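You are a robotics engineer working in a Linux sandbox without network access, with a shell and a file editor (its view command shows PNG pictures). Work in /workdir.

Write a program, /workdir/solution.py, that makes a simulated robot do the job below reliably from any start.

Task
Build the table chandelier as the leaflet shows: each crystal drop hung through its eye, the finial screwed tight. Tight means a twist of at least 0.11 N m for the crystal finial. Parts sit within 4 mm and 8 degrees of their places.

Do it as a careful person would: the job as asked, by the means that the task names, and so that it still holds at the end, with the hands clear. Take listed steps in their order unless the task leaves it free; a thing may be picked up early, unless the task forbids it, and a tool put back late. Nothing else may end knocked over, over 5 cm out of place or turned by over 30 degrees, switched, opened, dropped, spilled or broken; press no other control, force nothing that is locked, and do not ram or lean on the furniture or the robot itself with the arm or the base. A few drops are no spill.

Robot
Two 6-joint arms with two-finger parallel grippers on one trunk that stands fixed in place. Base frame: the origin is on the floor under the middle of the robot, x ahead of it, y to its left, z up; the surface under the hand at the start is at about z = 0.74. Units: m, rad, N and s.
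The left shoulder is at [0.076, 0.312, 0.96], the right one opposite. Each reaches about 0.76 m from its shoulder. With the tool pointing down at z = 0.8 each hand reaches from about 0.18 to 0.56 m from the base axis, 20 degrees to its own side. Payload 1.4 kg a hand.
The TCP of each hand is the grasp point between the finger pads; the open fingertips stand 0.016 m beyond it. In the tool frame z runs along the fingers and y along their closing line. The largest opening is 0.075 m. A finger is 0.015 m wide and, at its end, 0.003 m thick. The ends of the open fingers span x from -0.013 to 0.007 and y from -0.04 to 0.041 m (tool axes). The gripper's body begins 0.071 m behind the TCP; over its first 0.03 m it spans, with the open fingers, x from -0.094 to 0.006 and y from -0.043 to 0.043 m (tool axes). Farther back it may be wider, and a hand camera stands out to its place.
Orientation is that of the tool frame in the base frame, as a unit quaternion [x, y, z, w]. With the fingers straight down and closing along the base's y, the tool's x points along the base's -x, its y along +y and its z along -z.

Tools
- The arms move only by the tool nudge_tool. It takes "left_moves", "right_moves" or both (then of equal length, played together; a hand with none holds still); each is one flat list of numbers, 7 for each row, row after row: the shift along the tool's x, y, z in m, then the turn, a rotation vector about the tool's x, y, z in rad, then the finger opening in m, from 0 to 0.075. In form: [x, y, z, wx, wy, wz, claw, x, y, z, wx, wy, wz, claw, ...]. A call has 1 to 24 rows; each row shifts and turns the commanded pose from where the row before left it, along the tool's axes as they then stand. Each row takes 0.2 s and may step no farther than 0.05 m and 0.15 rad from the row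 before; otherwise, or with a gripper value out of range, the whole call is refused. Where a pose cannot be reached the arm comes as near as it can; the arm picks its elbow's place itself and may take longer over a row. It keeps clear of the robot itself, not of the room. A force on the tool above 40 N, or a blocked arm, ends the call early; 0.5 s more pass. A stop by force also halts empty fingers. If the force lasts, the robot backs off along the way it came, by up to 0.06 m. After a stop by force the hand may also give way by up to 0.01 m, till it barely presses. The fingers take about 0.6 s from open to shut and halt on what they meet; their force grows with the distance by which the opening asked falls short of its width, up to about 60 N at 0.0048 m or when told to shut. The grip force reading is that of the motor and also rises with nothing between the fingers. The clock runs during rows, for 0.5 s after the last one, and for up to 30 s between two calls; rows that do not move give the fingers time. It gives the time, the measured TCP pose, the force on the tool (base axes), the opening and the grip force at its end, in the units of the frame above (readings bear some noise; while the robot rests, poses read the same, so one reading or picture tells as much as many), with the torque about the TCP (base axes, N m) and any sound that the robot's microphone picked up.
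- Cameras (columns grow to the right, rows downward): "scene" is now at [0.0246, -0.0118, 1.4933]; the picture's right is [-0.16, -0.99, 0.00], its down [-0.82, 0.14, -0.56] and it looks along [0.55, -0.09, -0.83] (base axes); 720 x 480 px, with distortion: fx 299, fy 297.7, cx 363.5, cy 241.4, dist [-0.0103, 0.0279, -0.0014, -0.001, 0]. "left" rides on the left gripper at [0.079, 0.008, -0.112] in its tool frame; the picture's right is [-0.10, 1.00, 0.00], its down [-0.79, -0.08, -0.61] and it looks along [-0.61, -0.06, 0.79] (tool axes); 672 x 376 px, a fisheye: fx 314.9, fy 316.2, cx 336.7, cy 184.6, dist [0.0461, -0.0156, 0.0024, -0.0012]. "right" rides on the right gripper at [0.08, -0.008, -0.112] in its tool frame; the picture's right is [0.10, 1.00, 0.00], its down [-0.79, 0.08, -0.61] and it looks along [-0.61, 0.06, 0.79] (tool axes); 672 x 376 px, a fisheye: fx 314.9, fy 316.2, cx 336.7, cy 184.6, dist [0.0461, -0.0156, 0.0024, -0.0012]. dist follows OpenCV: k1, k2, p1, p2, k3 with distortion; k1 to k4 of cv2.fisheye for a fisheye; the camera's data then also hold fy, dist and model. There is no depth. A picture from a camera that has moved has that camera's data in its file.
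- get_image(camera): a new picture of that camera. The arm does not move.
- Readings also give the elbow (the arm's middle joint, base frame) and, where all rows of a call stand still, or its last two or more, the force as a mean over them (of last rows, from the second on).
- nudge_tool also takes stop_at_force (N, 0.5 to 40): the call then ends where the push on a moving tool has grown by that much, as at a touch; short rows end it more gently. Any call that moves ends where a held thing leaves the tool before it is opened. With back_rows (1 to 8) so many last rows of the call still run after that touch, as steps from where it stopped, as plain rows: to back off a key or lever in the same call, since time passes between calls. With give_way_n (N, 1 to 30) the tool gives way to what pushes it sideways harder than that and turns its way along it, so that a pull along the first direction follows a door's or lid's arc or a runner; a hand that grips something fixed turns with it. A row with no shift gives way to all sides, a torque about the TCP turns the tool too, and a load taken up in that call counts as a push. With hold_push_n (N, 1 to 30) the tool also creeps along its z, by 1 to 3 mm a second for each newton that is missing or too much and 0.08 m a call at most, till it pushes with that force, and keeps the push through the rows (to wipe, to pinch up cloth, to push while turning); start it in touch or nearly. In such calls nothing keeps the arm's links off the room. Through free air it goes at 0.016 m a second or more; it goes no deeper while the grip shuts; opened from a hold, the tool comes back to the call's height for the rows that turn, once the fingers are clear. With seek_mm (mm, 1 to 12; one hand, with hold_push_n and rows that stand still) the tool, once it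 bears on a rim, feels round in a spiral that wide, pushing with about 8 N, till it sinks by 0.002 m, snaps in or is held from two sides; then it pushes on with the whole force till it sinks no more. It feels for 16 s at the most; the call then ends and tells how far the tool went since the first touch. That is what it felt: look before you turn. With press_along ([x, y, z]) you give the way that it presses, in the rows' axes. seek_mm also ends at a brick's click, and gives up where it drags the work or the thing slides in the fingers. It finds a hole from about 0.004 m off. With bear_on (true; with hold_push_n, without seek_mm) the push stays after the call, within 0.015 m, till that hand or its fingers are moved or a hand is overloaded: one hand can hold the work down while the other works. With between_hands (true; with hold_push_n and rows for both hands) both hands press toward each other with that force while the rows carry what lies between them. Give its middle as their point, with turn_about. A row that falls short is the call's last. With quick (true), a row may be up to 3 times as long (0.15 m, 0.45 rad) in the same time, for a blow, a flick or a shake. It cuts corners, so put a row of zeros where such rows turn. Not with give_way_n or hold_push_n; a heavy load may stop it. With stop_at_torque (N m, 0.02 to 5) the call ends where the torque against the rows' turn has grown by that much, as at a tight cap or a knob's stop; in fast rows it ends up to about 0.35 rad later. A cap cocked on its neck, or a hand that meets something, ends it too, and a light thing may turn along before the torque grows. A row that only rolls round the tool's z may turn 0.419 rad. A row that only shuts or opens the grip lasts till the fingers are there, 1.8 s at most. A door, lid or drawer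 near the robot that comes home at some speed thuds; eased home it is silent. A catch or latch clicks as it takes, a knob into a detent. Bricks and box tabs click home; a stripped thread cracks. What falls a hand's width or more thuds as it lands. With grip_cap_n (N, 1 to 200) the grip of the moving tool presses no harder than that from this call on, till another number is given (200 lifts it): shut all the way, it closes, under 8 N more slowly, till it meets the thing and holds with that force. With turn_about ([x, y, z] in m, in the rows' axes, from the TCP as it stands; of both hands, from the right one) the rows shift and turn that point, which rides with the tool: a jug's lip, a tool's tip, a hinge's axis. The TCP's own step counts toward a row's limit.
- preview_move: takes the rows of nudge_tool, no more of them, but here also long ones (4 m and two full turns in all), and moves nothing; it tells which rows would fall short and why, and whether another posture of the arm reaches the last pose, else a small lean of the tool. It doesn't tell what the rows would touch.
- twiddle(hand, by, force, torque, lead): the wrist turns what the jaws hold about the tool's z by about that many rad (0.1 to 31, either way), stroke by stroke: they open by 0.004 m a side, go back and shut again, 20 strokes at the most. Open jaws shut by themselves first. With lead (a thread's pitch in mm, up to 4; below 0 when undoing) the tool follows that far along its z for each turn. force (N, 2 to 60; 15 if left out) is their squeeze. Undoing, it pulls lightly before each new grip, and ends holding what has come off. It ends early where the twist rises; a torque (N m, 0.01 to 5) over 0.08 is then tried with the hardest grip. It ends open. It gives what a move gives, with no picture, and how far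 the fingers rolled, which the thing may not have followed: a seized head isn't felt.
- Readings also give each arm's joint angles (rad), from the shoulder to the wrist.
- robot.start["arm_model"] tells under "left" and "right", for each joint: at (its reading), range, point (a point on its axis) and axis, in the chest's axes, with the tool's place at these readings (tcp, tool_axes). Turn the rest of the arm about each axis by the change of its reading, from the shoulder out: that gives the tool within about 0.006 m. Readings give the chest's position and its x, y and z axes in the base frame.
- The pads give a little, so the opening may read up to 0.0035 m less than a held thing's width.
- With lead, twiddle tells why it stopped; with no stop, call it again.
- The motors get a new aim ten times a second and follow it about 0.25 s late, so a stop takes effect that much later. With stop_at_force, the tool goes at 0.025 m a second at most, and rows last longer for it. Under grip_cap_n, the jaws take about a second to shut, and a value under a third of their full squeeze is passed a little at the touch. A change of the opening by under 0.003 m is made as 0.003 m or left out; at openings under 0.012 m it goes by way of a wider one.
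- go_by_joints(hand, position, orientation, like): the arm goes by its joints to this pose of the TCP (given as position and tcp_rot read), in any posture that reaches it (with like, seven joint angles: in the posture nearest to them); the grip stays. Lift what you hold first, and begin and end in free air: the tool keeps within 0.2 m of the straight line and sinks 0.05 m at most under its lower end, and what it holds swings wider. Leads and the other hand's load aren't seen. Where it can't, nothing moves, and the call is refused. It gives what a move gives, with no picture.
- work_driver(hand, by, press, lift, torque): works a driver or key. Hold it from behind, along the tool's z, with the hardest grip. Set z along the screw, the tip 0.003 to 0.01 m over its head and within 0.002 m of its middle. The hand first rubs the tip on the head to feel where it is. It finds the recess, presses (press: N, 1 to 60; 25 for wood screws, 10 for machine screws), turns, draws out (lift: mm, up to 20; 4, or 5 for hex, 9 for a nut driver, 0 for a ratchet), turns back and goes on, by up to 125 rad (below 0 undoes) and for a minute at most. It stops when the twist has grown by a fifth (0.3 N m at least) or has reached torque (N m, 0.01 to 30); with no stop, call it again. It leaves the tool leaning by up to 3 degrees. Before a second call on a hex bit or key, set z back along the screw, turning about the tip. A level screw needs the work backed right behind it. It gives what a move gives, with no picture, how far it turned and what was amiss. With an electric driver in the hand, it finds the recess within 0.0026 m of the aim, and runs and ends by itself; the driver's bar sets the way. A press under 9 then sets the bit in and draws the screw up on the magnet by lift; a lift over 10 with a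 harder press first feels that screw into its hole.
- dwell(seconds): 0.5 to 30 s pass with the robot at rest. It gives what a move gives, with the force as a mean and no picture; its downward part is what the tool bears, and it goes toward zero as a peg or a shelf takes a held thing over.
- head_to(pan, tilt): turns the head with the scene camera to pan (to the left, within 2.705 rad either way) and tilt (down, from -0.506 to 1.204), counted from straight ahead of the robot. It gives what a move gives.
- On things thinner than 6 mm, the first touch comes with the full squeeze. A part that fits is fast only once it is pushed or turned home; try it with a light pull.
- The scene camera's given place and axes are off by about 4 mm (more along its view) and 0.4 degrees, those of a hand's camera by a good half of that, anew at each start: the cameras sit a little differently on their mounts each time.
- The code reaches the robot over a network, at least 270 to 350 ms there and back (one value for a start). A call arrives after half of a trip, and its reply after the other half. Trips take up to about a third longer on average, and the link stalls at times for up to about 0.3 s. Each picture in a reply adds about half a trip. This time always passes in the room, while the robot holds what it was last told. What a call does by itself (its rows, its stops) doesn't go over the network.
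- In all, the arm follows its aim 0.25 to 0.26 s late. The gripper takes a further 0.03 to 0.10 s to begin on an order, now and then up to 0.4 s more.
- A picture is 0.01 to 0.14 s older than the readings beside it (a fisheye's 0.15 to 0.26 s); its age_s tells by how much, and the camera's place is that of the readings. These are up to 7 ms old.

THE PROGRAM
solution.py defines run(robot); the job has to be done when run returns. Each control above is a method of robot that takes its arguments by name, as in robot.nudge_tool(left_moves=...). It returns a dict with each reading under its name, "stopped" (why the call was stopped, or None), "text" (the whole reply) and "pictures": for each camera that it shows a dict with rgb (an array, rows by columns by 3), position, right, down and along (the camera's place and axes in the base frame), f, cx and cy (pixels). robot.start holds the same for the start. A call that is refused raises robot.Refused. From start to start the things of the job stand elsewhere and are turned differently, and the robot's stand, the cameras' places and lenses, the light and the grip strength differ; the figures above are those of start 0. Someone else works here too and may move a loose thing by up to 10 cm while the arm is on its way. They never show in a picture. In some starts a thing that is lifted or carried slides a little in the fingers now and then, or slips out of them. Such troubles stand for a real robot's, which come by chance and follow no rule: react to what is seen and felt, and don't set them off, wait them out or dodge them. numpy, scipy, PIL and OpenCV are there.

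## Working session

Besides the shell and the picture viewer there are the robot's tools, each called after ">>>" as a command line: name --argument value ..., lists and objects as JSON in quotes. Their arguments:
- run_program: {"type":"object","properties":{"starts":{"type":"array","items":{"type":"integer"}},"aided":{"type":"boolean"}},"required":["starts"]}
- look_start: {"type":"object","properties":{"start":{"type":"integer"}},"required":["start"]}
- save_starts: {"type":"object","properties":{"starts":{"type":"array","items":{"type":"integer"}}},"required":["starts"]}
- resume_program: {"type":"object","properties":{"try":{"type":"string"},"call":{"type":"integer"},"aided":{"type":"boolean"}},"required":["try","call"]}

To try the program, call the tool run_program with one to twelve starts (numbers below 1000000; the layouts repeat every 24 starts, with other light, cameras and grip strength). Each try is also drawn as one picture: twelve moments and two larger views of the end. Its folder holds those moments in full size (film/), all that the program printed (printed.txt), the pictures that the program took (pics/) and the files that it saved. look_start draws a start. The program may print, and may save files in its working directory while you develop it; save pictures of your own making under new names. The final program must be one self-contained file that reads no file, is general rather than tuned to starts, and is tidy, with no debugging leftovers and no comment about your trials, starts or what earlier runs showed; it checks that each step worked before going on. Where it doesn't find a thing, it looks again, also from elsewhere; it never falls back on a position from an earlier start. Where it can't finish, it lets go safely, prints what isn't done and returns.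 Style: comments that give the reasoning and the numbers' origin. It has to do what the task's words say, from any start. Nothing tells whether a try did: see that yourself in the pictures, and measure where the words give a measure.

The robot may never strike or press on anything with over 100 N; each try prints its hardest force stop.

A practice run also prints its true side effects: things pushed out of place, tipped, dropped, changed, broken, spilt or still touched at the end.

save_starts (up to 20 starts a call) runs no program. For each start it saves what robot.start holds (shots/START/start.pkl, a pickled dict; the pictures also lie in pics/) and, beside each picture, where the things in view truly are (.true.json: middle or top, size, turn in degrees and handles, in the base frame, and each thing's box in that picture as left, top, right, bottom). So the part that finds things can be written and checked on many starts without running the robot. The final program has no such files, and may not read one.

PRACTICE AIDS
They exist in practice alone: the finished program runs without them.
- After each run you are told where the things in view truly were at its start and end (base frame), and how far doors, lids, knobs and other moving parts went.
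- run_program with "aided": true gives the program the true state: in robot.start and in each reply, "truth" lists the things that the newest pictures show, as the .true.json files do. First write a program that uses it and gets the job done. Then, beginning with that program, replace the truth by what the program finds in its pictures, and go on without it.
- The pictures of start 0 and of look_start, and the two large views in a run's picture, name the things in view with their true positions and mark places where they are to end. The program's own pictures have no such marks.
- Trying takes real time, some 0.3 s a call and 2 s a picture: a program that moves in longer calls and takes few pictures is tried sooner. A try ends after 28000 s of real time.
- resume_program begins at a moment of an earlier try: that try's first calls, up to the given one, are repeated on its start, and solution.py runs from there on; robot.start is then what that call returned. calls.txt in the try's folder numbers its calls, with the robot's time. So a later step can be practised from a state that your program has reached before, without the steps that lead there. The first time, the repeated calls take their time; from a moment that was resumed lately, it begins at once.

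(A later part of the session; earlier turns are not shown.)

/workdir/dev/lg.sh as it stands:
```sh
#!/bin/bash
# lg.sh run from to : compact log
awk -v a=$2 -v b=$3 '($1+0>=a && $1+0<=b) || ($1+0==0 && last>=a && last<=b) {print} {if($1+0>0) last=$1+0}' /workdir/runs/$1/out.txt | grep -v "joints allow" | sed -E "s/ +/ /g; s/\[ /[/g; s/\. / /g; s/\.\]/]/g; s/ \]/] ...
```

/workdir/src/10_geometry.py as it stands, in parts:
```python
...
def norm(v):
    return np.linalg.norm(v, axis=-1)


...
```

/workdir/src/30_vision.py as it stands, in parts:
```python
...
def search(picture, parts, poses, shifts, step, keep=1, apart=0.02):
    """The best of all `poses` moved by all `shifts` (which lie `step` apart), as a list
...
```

View /workdir/view/a.png

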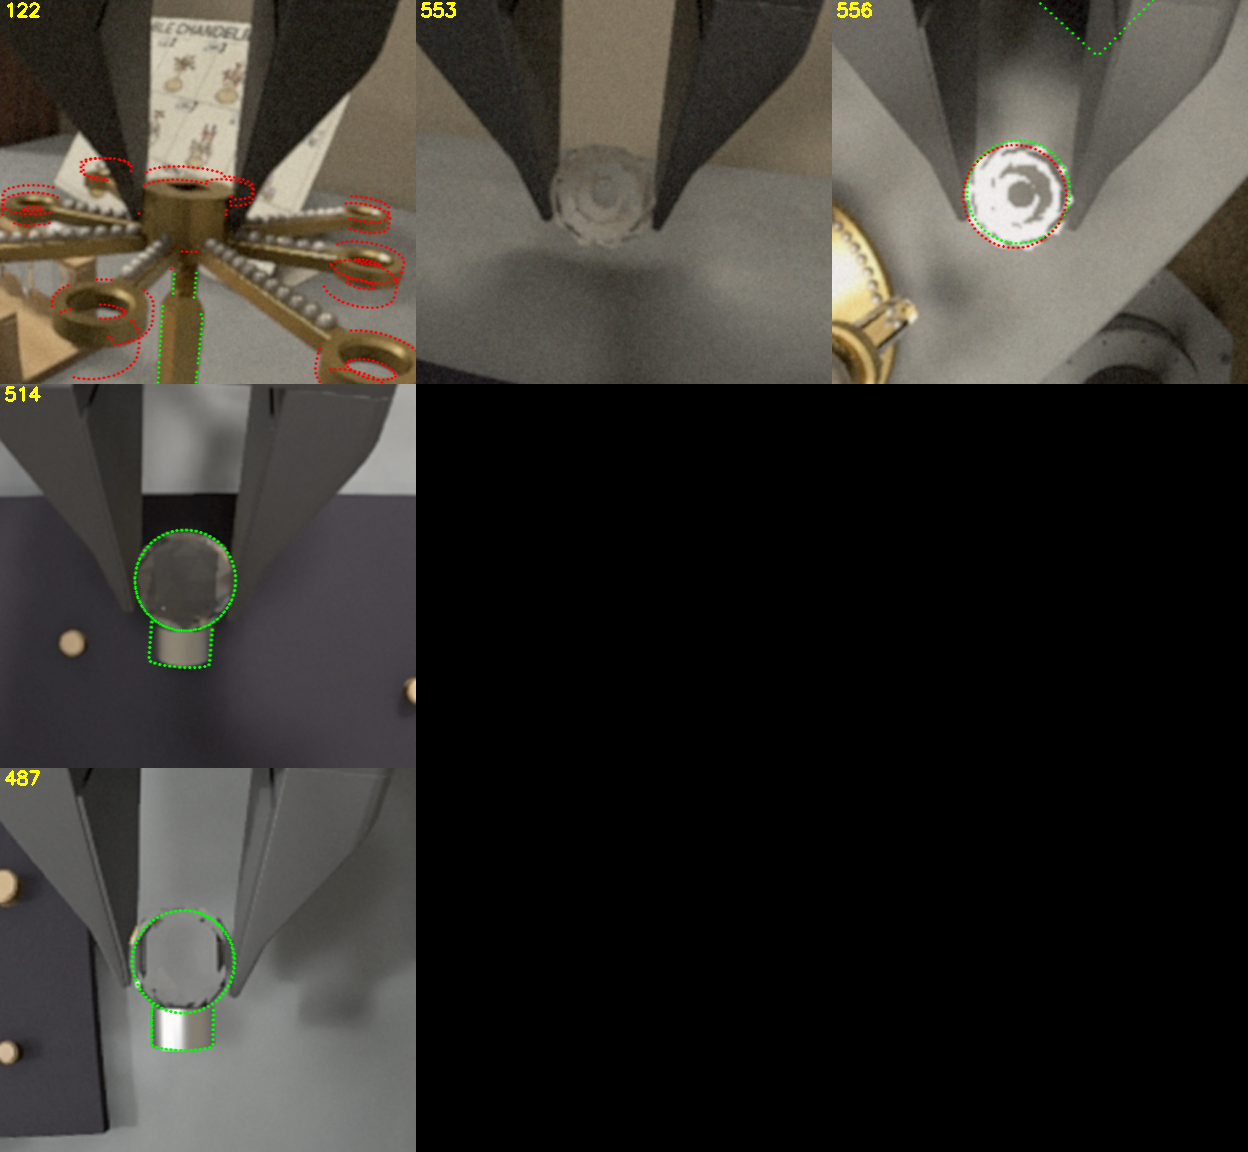

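```bash
cd /workdir && cat > dev/sh.py <<'E'
import sys,glob,re,numpy as np,collections
np.set_printoptions(linewidth=200,suppress=True,precision=2)
num=lambda s:[float(x) for x in re.findall(r'-?\d+\.?\d*',s)]
S=collections.defaultdict(list); M=[]; big=[]
for r in sys.argv[1:]:
  for f in sorted(glob.glob(f'/workdir/runs/{r}*/out.txt')):
    name=f.split('/')[-2]
    for l in open(f):
        if l.startswith('Trouble'): break
        m=re.search(r'see (\d+)_(left|right) (.*?) (\d\.\d\d) (\d+)/(\d+) sd (.*?) d (.*)',l)
        if m and m[3] not in('fit','see_load','see_fingers') and float(m[4])>0 and int(m[5])/float(m[4])>=16:
            sd=np.array(num(m[7])); d=np.array(num(m[8]))
            S[m[3],np.sum(sd**2)>36].append((float(m[4]),name,m[1]))
            z=np.sqrt(np.sum((d[:3]/sd)**2))
            if z>4 and float(m[4])>0.45: big.append((round(z,1),name,m[1],m[3],m[4],m[5],sd,d[:3]))
        m=re.search(r'^ *(\d+) .* mv . (\d+) at .* err (\[.*?\]).* w (\S+)',l)
        if m: M.append((np.linalg.norm(num(m[3])),name,m[1],m[2],m[3],m[4]))
for k,v in sorted(S.items()):
    s=np.array([x[0] for x in v]); print(k,len(s),np.percentile(s,[0,0.5,2,10,50]),sorted(v)[:2])
print(len(M),np.percentile([m[0] for m in M],[50,90,99,99.9]))
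for m in sorted(M,reverse=True):
    if m[0]>6.5 and not(m[1]=='031_start58' and int(m[2])<100) and not (m[5][:3] in('0.4','0.3') and int(m[3])==5): print(m)
for b in sorted(big,key=lambda b:-b[0])[:14]: print(b)
E
python dev/sh.py 031 028 026
```

```text
('clear drop', np.False_) 254 [0.3  0.43 0.61 0.76 0.94] [(0.3, '028_start35', '276'), (0.41, '028_start28', '285')]
('finial', np.False_) 446 [0.23 0.34 0.52 0.6  0.71] [(0.23, '026_start6', '474'), (0.29, '026_start4', '516')]
('finial', np.True_) 8 [0.23 0.23 0.23 0.24 0.34] [(0.23, '026_start4', '520'), (0.25, '026_start6', '474')]
('foot', np.False_) 1080 [0.14 0.34 0.5  0.72 0.91] [(0.14, '031_start60', '348'), (0.22, '028_start27', '043')]
('foot', np.True_) 72 [0.02 0.02 0.04 0.82 0.9 ] [(0.02, '028_start27', '047'), (0.03, '028_start27', '047')]
('large star', np.False_) 983 [0.42 0.49 0.57 0.69 0.86] [(0.42, '026_start0', '089'), (0.43, '026_start0', '089')]
('large star', np.True_) 31 [0.46 0.46 0.48 0.82 0.96] [(0.46, '031_start68', '092'), (0.49, '026_start0', '091')]
('mat', np.False_) 209 [0.92 0.93 0.94 0.96 0.99] [(0.92, '031_start66', '014'), (0.93, '028_start27', '022')]
('mat', np.True_) 24 [0.99 0.99 0.99 0.99 1.  ] [(0.99, '026_start0', '009'), (0.99, '028_start35', '009')]
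('pink drop', np.False_) 253 [0.7  0.71 0.77 0.84 0.94] [(0.7, '031_start62', '179'), (0.71, '028_start41', '176')]
('purple drop', np.False_) 252 [0.55 0.68 0.76 0.85 0.96] [(0.55, '031_start61', '388'), (0.66, '031_start61', '410')]
('rack', np.False_) 358 [0.57 0.6  0.65 0.72 0.86] [(0.57, '026_start1', '109'), (0.57, '026_start1', '216')]
('rack', np.True_) 21 [0.86 0.86 0.86 0.87 0.9 ] [(0.86, '026_start4', '090'), (0.86, '031_start66', '097')]
('small star', np.False_) 891 [0.06 0.16 0.23 0.39 0.68] [(0.06, '031_start61', '678'), (0.1, '031_start53', '735')]
('small star', np.True_) 24 [0.8  0.8  0.8  0.82 0.88] [(0.8, '028_start35', '009'), (0.81, '031_start50', '009')]
('spacer', np.False_) 151 [0.5  0.51 0.58 0.67 0.8 ] [(0.5, '028_start41', '327'), (0.51, '031_start66', '332')]
('spacer', np.True_) 24 [0.7  0.7  0.71 0.75 0.87] [(0.7, '031_start66', '009'), (0.72, '031_start53', '009')]
9188 [ 1.69  3.97  6.38 22.94]
(np.float64(51.5135904398053), '028_start27', '44', '5', '[23.3 22.6 40. ]', '0.00')
(np.float64(14.94356048604214), '031_start60', '115', '14', '[ 0.9 -0.7 14.9]', '0.00')
(np.float64(13.56687141532638), '026_start19', '418', '11', '[-2.1  0.3 13.4]', '0.15')
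(np.float64(12.53036312322991), '026_start8', '102', '17', '[ -3.9   1.6 -11.8]', '0.00')
(np.float64(11.474319151914855), '026_start19', '288', '18', '[ 1.9  0.6 11.3]', '0.15')
(np.float64(11.208478933378963), '026_start6', '482', '7', '[-1.9  4.9  9.9]', '0.00')
(np.float64(11.020435563080072), '028_start30', '103', '15', '[ -3.   -0.3 -10.6]', '0.00')
(np.float64(10.492378186092989), '026_start4', '351', '11', '[ -1.2   0.7 -10.4]', '0.51')
(np.float64(10.17152889196113), '026_start4', '71', '12', '[ -0.8  -0.9 -10.1]', '1.05')
(np.float64(10.025966287595425), '028_start35', '72', '12', '[ -0.4   0.6 -10. ]', '0.99')
(np.float64(9.692264957170744), '031_start61', '442', '11', '[-0.3  1.3  9.6]', '0.15')
(np.float64(9.312894286955048), '028_start41', '99', '17', '[-1.4 -1.4 -9.1]', '0.00')
(np.float64(9.140568910084317), '031_start61', '280', '15', '[-1.7 -2.9  8.5]', '0.15')
(np.float64(8.936442245099556), '026_start19', '212', '11', '[-0.1  0.8 -8.9]', '0.15')
(np.float64(8.417838202293982), '026_start19', '86', '12', '[-1.9 -0.1  8.2]', '0.00')
(np.float64(8.414867794564572), '031_start66', '250', '12', '[-0.  -0.5 -8.4]', '0.15')
(np.float64(8.382720322186588), '026_start6', '112', '15', '[-3.3 -0.3 -7.7]', '0.00')
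(np.float64(8.360023923410745), '031_start53', '219', '14', '[ 0.3  1.6 -8.2]', '0.15')
(np.float64(8.237718130647588), '031_start61', '122', '11', '[ 0.  -1.5  8.1]', '0.00')
(np.float64(8.070315978944071), '028_start28', '53', '11', '[1.  2.2 7.7]', '7.81')
(np.float64(7.904429138147801), '028_start28', '267', '14', '[ 0.8  1.  -7.8]', '0.15')
(np.float64(7.841555968046138), '031_start53', '743', '3', '[6.4 1.7 4.2]', '0.00')
(np.float64(7.831347265956222), '031_start53', '742', '3', '[6.3 2.  4.2]', '0.00')
(np.float64(7.737570678190927), '028_start28', '520', '4', '[ 0.3 -0.7 -7.7]', '0.41')
(np.float64(7.654410493303844), '031_start61', '540', '10', '[1.5 0.3 7.5]', '0.40')
(np.float64(7.559761901012492), '031_start53', '741', '8', '[5.7 2.1 4.5]', '0.00')
(np.float64(7.302739212103908), '028_start28', '268', '14', '[-0.2  0.  -7.3]', '0.15')
(np.float64(7.297259759663212), '026_start8', '55', '11', '[0.8 1.9 7. ]', '7.53')
(np.float64(7.244998274671982), '026_start4', '86', '13', '[ 0.8 -1.2 -7.1]', '0.00')
(np.float64(7.237402849088891), '031_start53', '512', '12', '[0.6 2.1 6.9]', '0.40')
(np.float64(7.2187256493095795), '028_start45', '677', '15', '[3.9 2.1 5.7]', '0.00')
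(np.float64(7.097887009526145), '031_start60', '77', '13', '[ 0.9  1.4 -6.9]', '0.96')
(np.float64(7.052659073002182), '028_start30', '73', '13', '[-0.7 -0.5 -7. ]', '0.95')
(np.float64(7.041306696913578), '028_start45', '74', '13', '[-0.7  0.3 -7. ]', '0.99')
(np.float64(6.997856814768362), '031_start53', '689', '15', '[3.6 2.4 5.5]', '0.00')
(np.float64(6.993568473962345), '026_start4', '55', '10', '[ 1.1 -0.3  6.9]', '7.49')
(np.float64(6.938299503480662), '026_start0', '681', '16', '[5.4 3.7 2.3]', '0.00')
(np.float64(6.9346953790343235), '026_start0', '324', '4', '[-0.8 -1.1  6.8]', '0.45')
(np.float64(6.903622237637283), '031_start63', '330', '15', '[4.3 0.1 5.4]', '0.00')
(np.float64(6.9), '026_start6', '54', '2', '[1.1 0.4 6.8]', '7.64')
(np.float64(6.88839603971781), '031_start53', '740', '8', '[4.5 2.8 4.4]', '0.00')
(np.float64(6.884765791223402), '026_start19', '71', '13', '[ 0.4  1.  -6.8]', '0.96')
(np.float64(6.880406964707829), '031_start53', '739', '8', '[4.3 2.6 4.7]', '0.00')
(np.float64(6.871681017043792), '031_start68', '49', '9', '[-0.8 -1.3 -6.7]', '7.34')
(np.float64(6.846897107449475), '031_start57', '258', '13', '[-0.   0.8 -6.8]', '0.15')
(np.float64(6.827151675479314), '026_start1', '48', '9', '[-0.6 -0.1 -6.8]', '6.58')
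(np.float64(6.788225099390857), '026_start6', '64', '11', '[1.6 1.6 6.4]', '7.55')
(np.float64(6.737210105080589), '028_start41', '211', '11', '[-0.7  0.1 -6.7]', '0.15')
(np.float64(6.717886572427373), '031_start68', '352', '10', '[-0.6 -1.1  6.6]', '0.48')
(np.float64(6.6558245169174945), '031_start61', '139', '4', '[ 0.7 -0.5  6.6]', '0.15')
(np.float64(6.653570470055908), '026_start4', '437', '14', '[ 1.1 -0.9  6.5]', '0.15')
(np.float64(6.649060083951715), '028_start41', '540', '8', '[ 0.8 -0.1  6.6]', '0.00')
(np.float64(6.647555941848101), '031_start53', '729', '8', '[4.3 1.9 4.7]', '0.00')
(np.float64(6.634003316248794), '031_start64', '73', '14', '[-0.3  0.6 -6.6]', '0.99')
(np.float64(6.592419889539804), '028_start35', '53', '11', '[2.5 1.1 6. ]', '8.22')
(np.float64(6.512296062065975), '031_start53', '668', '8', '[-0.4  3.3  5.6]', '0.00')
(np.float64(6.512296062065975), '026_start8', '649', '15', '[2.9 2.2 5.4]', '0.00')
(np.float64(6.501538279515088), '026_start6', '42', '16', '[-0.7  3.7  5.3]', '0.00')
(np.float64(6.6), '026_start6', '480', 'finial', '0.55', '41', array([2.2, 1.5, 1.6]), array([ 8.3,  6.4, -5.2]))
(np.float64(6.3), '031_start53', '735', 'finial', '0.67', '58', array([0.7, 0.8, 1. ]), array([4.3, 1.1, 0.5]))
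(np.float64(6.1), '026_start1', '107', 'rack', '0.78', '437', array([1.4, 1.2, 1.2]), array([-4.1,  3.1, -5.6]))
(np.float64(5.7), '031_start61', '551', 'finial', '0.60', '40', array([1. , 1. , 0.9]), array([-3.6, -3.8, -2.1]))
(np.float64(5.6), '031_start58', '086', 'foot', '0.93', '56', array([1.6, 1.7, 1.1]), array([-2.6, -8.6, -1.9]))
(np.float64(5.6), '031_start61', '551', 'small star', '0.47', '20', array([0.9, 0.9, 0.8]), array([-3. , -3.4, -1.9]))
(np.float64(5.5), '031_start58', '071', 'foot', '0.71', '41', array([5.1, 4.1, 1.4]), array([ -3. , -18.4,  -4.3]))
(np.float64(5.5), '031_start68', '520', 'finial', '0.72', '56', array([1., 1., 1.]), array([-0.8, -4.5, -3. ]))
(np.float64(5.4), '031_start53', '196', 'foot', '0.77', '36', array([1.1, 1.1, 1. ]), array([ 3.6, -2.7,  3.5]))
(np.float64(5.4), '031_start53', '720', 'finial', '0.67', '58', array([0.7, 0.8, 1. ]), array([3.6, 1.4, 0.4]))
(np.float64(5.1), '031_start53', '198', 'large star', '0.82', '101', array([0.5, 0.6, 0.6]), array([-1.9,  1. , -1.8]))
(np.float64(4.8), '026_start6', '483', 'finial', '0.57', '51', array([0.7, 0.7, 1.1]), array([-0.5,  3. , -2.2]))
(np.float64(4.5), '026_start0', '735', 'finial', '0.70', '62', array([0.7, 0.7, 1. ]), array([ 3.1,  0.5, -0.3]))
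(np.float64(4.4), '026_start4', '085', 'large star', '0.85', '193', array([0.9, 0.9, 0.7]), array([2.1, 1.9, 2.2]))
```

```bash
cd /workdir && W=150 dev/lg.sh 031_start53 690 757 | grep -v "claw r (0.04"
```

```text
 690 1663.9 see 690_right small star 0.28 14/50 sd [0.9 0.9 0.8] d [1.9 0.9 0.8] [0.2 -0.3 -0]
 690 1663.9 see 690_right finial 0.60 52/86 sd [0.7 0.8 1] d [0.5 1.3 1.7] [0.2 -0.2 0]
 691 1666.3 mv r 2 at [376 -40 953] [120 10] err [0.2 0 0.9] [0 -0.1 -0.3] w 0.00 tw -0.02
 692 1668.4 claw r (0, 25) -> 0.0287 24.6
 693 1671.4 mv r 8 at [375 -40 950] [100 10] err [1.1 0.5 4.1] [0.2 -0.1 -0.3] w 0.00 tw 0.05
 694 1674.4 mv r 8 at [375 -40 950] [80 10] err [0.8 0.6 4.5] [0.1 -0.2 -0.3] w 0.00 tw 0.02
 695 1677.5 mv r 8 at [375 -40 950] [60 10] err [0.1 1 4.9] [0.1 -0.1 0] w 0.00 tw 0.05
 696 1680.5 mv r 8 at [374 -39 950] [40 10] err [-0.5 1.4 3.9] [0 -0.1 0.1] w 0.00 tw 0.03
 697 1683.5 mv r 8 at [374 -39 950] [20 10] err [-0.4 1.6 3.9] [0 -0.1 0.1] w 0.00 tw 0.01
 698 1686.5 mv r 8 at [374 -39 950] [0 10] err [-0.6 2.4 4.6] [0.2 -0.1 0.1] w 0.00 tw 0.02
 699 1689.6 mv r 8 at [374 -38 950] [-20 10] err [-0.2 2.9 4.3] [0.2 -0.2 0.3] w 0.00 tw 0.07
 700 1692.6 mv r 8 at [374 -38 950] [-40 10] err [0.2 3 4.2] [0.4 -0.1 0.2] w 0.00 tw 0.06
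 703 1699.9 mv r 15 at [374 -39 952] [40 10] err [-0.3 -1.4 -1.5] [-0.3 0.3 -0.1] w 0.00 tw 0.01
 704 1704.9 mv r 15 at [376 -40 952] [120 10] err [1.3 1.3 3.4] [0.6 -0.5 -0] w 0.00 tw 0.06
 705 1704.9 see 705_right small star 0.24 13/54 sd [0.9 0.9 0.8] d [3.3 0.7 1.1] [0.2 -0.4 -0.2]
 705 1704.9 see 705_right finial 0.56 49/87 sd [0.7 0.8 1] d [0.7 1.1 0.6] [0.2 -0.1 0]
 706 1707.4 mv r 2 at [376 -40 952] [120 10] err [0.6 -0.1 0.5] [0 0 -0.1] w 0.00 tw -0.01
 707 1709.8 claw r (0, 25) -> 0.0284 24.2
 708 1712.9 mv r 8 at [375 -40 949] [100 10] err [0.8 0.9 3.4] [-0.2 0 -0.2] w 0.00 tw 0.07
 709 1716.0 mv r 8 at [375 -40 949] [80 10] err [0.8 0.4 3.9] [-0.2 0 0] w 0.00 tw 0.05
 710 1719.0 mv r 8 at [375 -40 949] [60 10] err [0 0.5 3.5] [-0.3 0.1 -0] w 0.00 tw 0.04
 711 1722.0 mv r 8 at [374 -39 949] [40 10] err [1 2 3.7] [-0.1 -0.2 0.1] w 0.00 tw 0.10
 712 1725.1 mv r 8 at [374 -39 949] [20 10] err [1 2.7 3.6] [-0.1 -0.3 0.1] w 0.00 tw 0.05
 713 1728.1 mv r 8 at [374 -39 949] [0 10] err [1.3 2.4 4.6] [0.1 -0.3 0.3] w 0.00 tw 0.07
 714 1731.2 mv r 8 at [374 -38 949] [-20 10] err [1.6 2.6 4.3] [0.3 -0.2 -0] w 0.00 tw 0.07
 715 1734.2 mv r 8 at [374 -38 949] [-40 10] err [2 3.6 4.1] [0.4 -0.4 0] w 0.00 tw 0.06
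 718 1741.5 mv r 16 at [374 -39 952] [45 10] err [-1.8 -2 -2.5] [-0.6 0.7 -0.2] w 0.00 tw -0.00
 719 1745.9 mv r 15 at [376 -40 952] [120 10] err [3.2 1.6 3.8] [0.5 -0.6 -0.2] w 0.00 tw 0.00
 720 1745.9 see 720_right small star 0.12 7/61 sd [0.9 0.9 0.8] d [1.4 -0.4 -0.4] [-0.1 -0.1 -0.1]
 720 1745.9 see 720_right finial 0.67 58/86 sd [0.7 0.8 1] d [3.6 1.4 0.4] [0.4 -0.5 -0.2]
 721 1748.5 mv r 2 at [376 -40 951] [120 10] err [-0.2 -0.2 -0.1] [-0.1 0.1 -0] w 0.00 tw 0.01
 722 1750.9 claw r (0, 25) -> 0.0284 24.2
 723 1753.9 mv r 8 at [375 -40 948] [100 10] err [3.3 2.2 3.9] [0.3 -0.7 -0.3] w 0.00 tw 0.01
 724 1757.0 mv r 8 at [375 -40 948] [80 10] err [3.5 1.8 3.8] [0 -0.7 0] w 0.00 tw 0.08
 725 1760.0 mv r 8 at [375 -40 948] [60 10] err [3.7 1.8 4.2] [0.1 -0.8 -0.1] w 0.00 tw 0.03
 726 1763.0 mv r 8 at [374 -39 948] [40 10] err [3.5 2.2 3.6] [0 -0.8 -0] w 0.00 tw 0.03
 727 1766.0 mv r 8 at [374 -39 948] [20 10] err [3.3 2.9 3.5] [0 -0.8 0] w 0.00 tw 0.08
 728 1769.1 mv r 8 at [374 -39 948] [0 10] err [3.8 1.9 4.4] [0 -0.9 0.2] w 0.00 tw 0.06
 729 1772.1 mv r 8 at [374 -38 948] [-20 10] err [4.3 1.9 4.7] [0.2 -0.9 -0] w 0.00 tw 0.07
 730 1775.2 mv r 8 at [374 -38 948] [-40 10] err [3.4 2.1 4.1] [0 -0.9 -0.1] w 0.00 tw 0.06
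 733 1782.5 mv r 15 at [374 -39 951] [40 10] err [0.7 -2.1 -1.5] [-0.2 0.6 -0.4] w 0.00 tw -0.00
 734 1787.5 mv r 15 at [376 -40 951] [120 10] err [2.6 1.5 4.1] [0.5 -0.4 -0.2] w 0.00 tw -0.00
 735 1787.5 see 735_right small star 0.10 6/63 sd [0.9 0.9 0.8] d [0 -2.3 -1.5] [-0.4 0.2 -0.3]
 735 1787.5 see 735_right finial 0.67 58/87 sd [0.7 0.8 1] d [4.3 1.1 0.5] [0.4 -0.6 -0]
 736 1790.0 mv r 2 at [376 -40 950] [120 10] err [0.5 0 0.7] [0.2 -0.1 -0.1] w 0.00 tw -0.05
 737 1792.2 claw r (0, 25) -> 0.0287 23.9
 738 1795.2 mv r 8 at [375 -40 947] [100 10] err [3.7 2.8 4.1] [0.4 -0.7 -0.2] w 0.00 tw -0.02
 739 1798.3 mv r 8 at [375 -40 947] [80 10] err [4.3 2.6 4.7] [0.3 -1 0.1] w 0.00 tw 0.08
 740 1801.3 mv r 8 at [375 -40 947] [60 10] err [4.5 2.8 4.4] [0.1 -1.2 0.6] w 0.00 tw 0.08
 741 1804.3 mv r 8 at [374 -39 947] [40 10] err [5.7 2.1 4.5] [0 -1.4 1.5] w 0.00 tw 0.23
 742 1806.3 mv r 3 at [374 -39 947] [36 10] err [6.3 2 4.2] [0 -1.4 1.5] w 0.00 tw 0.29
 743 1808.3 mv r 3 at [374 -39 947] [32 10] err [6.4 1.7 4.2] [-0.1 -1.4 1.7] w 0.00 tw 0.33
 746 1812.6 mv r 3 at [374 -39 950] [40 10] err [4.6 2.9 2.2] [0.6 -0.7 -0.3] w 0.00 tw -0.01
 747 1815.2 mv r 6 at [374 -39 990] [40 10] err [1.5 0.5 1.6] [-0.1 0.1 -0.1] w 0.00 tw 0.06
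 748 1818.8 mv r 7 at [365 -80 1023] [85 30] err [-0.4 0.7 2.5] [0 -0.2 -0.1] w 0.00 tw -0.01
 749 1818.8 see 749_right small star 0.29 22/76 sd [1.4 1.4 1] d [6.6 1.4 2.1] [0.1 -0.5 -19.3]
 749 1818.8 see 749_right finial 0.64 39/61 sd [1.4 1.3 1.2] d [4.8 0.5 0.7] [0.1 -0.2 -2.6]
 750 1825.0 mv r 12 at [336 -24 1023] [-6 30] err [1.7 -0.5 0.4] [0.3 0.3 -0.6] w 0.00 tw -0.03
 751 1825.0 see 751_right small star 0.45 29/64 sd [1.1 1.3 1] d [2.1 2.1 2.1] [0.3 -0.3 -15.8]
 751 1825.0 see 751_right finial 0.70 42/60 sd [1 1.3 1.1] d [1.1 0.1 1.5] [0.2 -0.1 0.4]
 752 1829.4 mv r 7 at [367 -37 1017] [39 15] err [1.4 1.1 2.7] [0.1 0.1 -0.1] w 0.00 tw -0.01
 753 1829.4 see 753_right small star 0.43 21/54 sd [1.1 1.1 0.9] d [1.3 -0.7 0.6] [0 -0.1 -11.2]
 753 1829.4 see 753_right finial 0.74 45/61 sd [0.9 0.9 1] d [1.4 -0.3 0.6] [0.1 -0.1 -1.4]
 753 1829.4 truth []
 753 1829.4 == checkpoint 753
 753 1829.4 DONE finial
 753 1829.4 WITHDRAW left None 0.0295
 754 1831.1 WITHDRAW right None 0.0468
 756 1836.3 mv r 12 at [409 -330 1012] [-1 8] err [1.4 -1.6 2.9] [-0.4 -0.6 0.1] w 0.00 tw 0.02
 757 1839.9 mv r 11 at [220 -530 1000] [-45 -0] err [-1 0.5 1.9] [-0.7 0.1 0.2] w 0.00 tw -0.01
The chandelier is built.
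```

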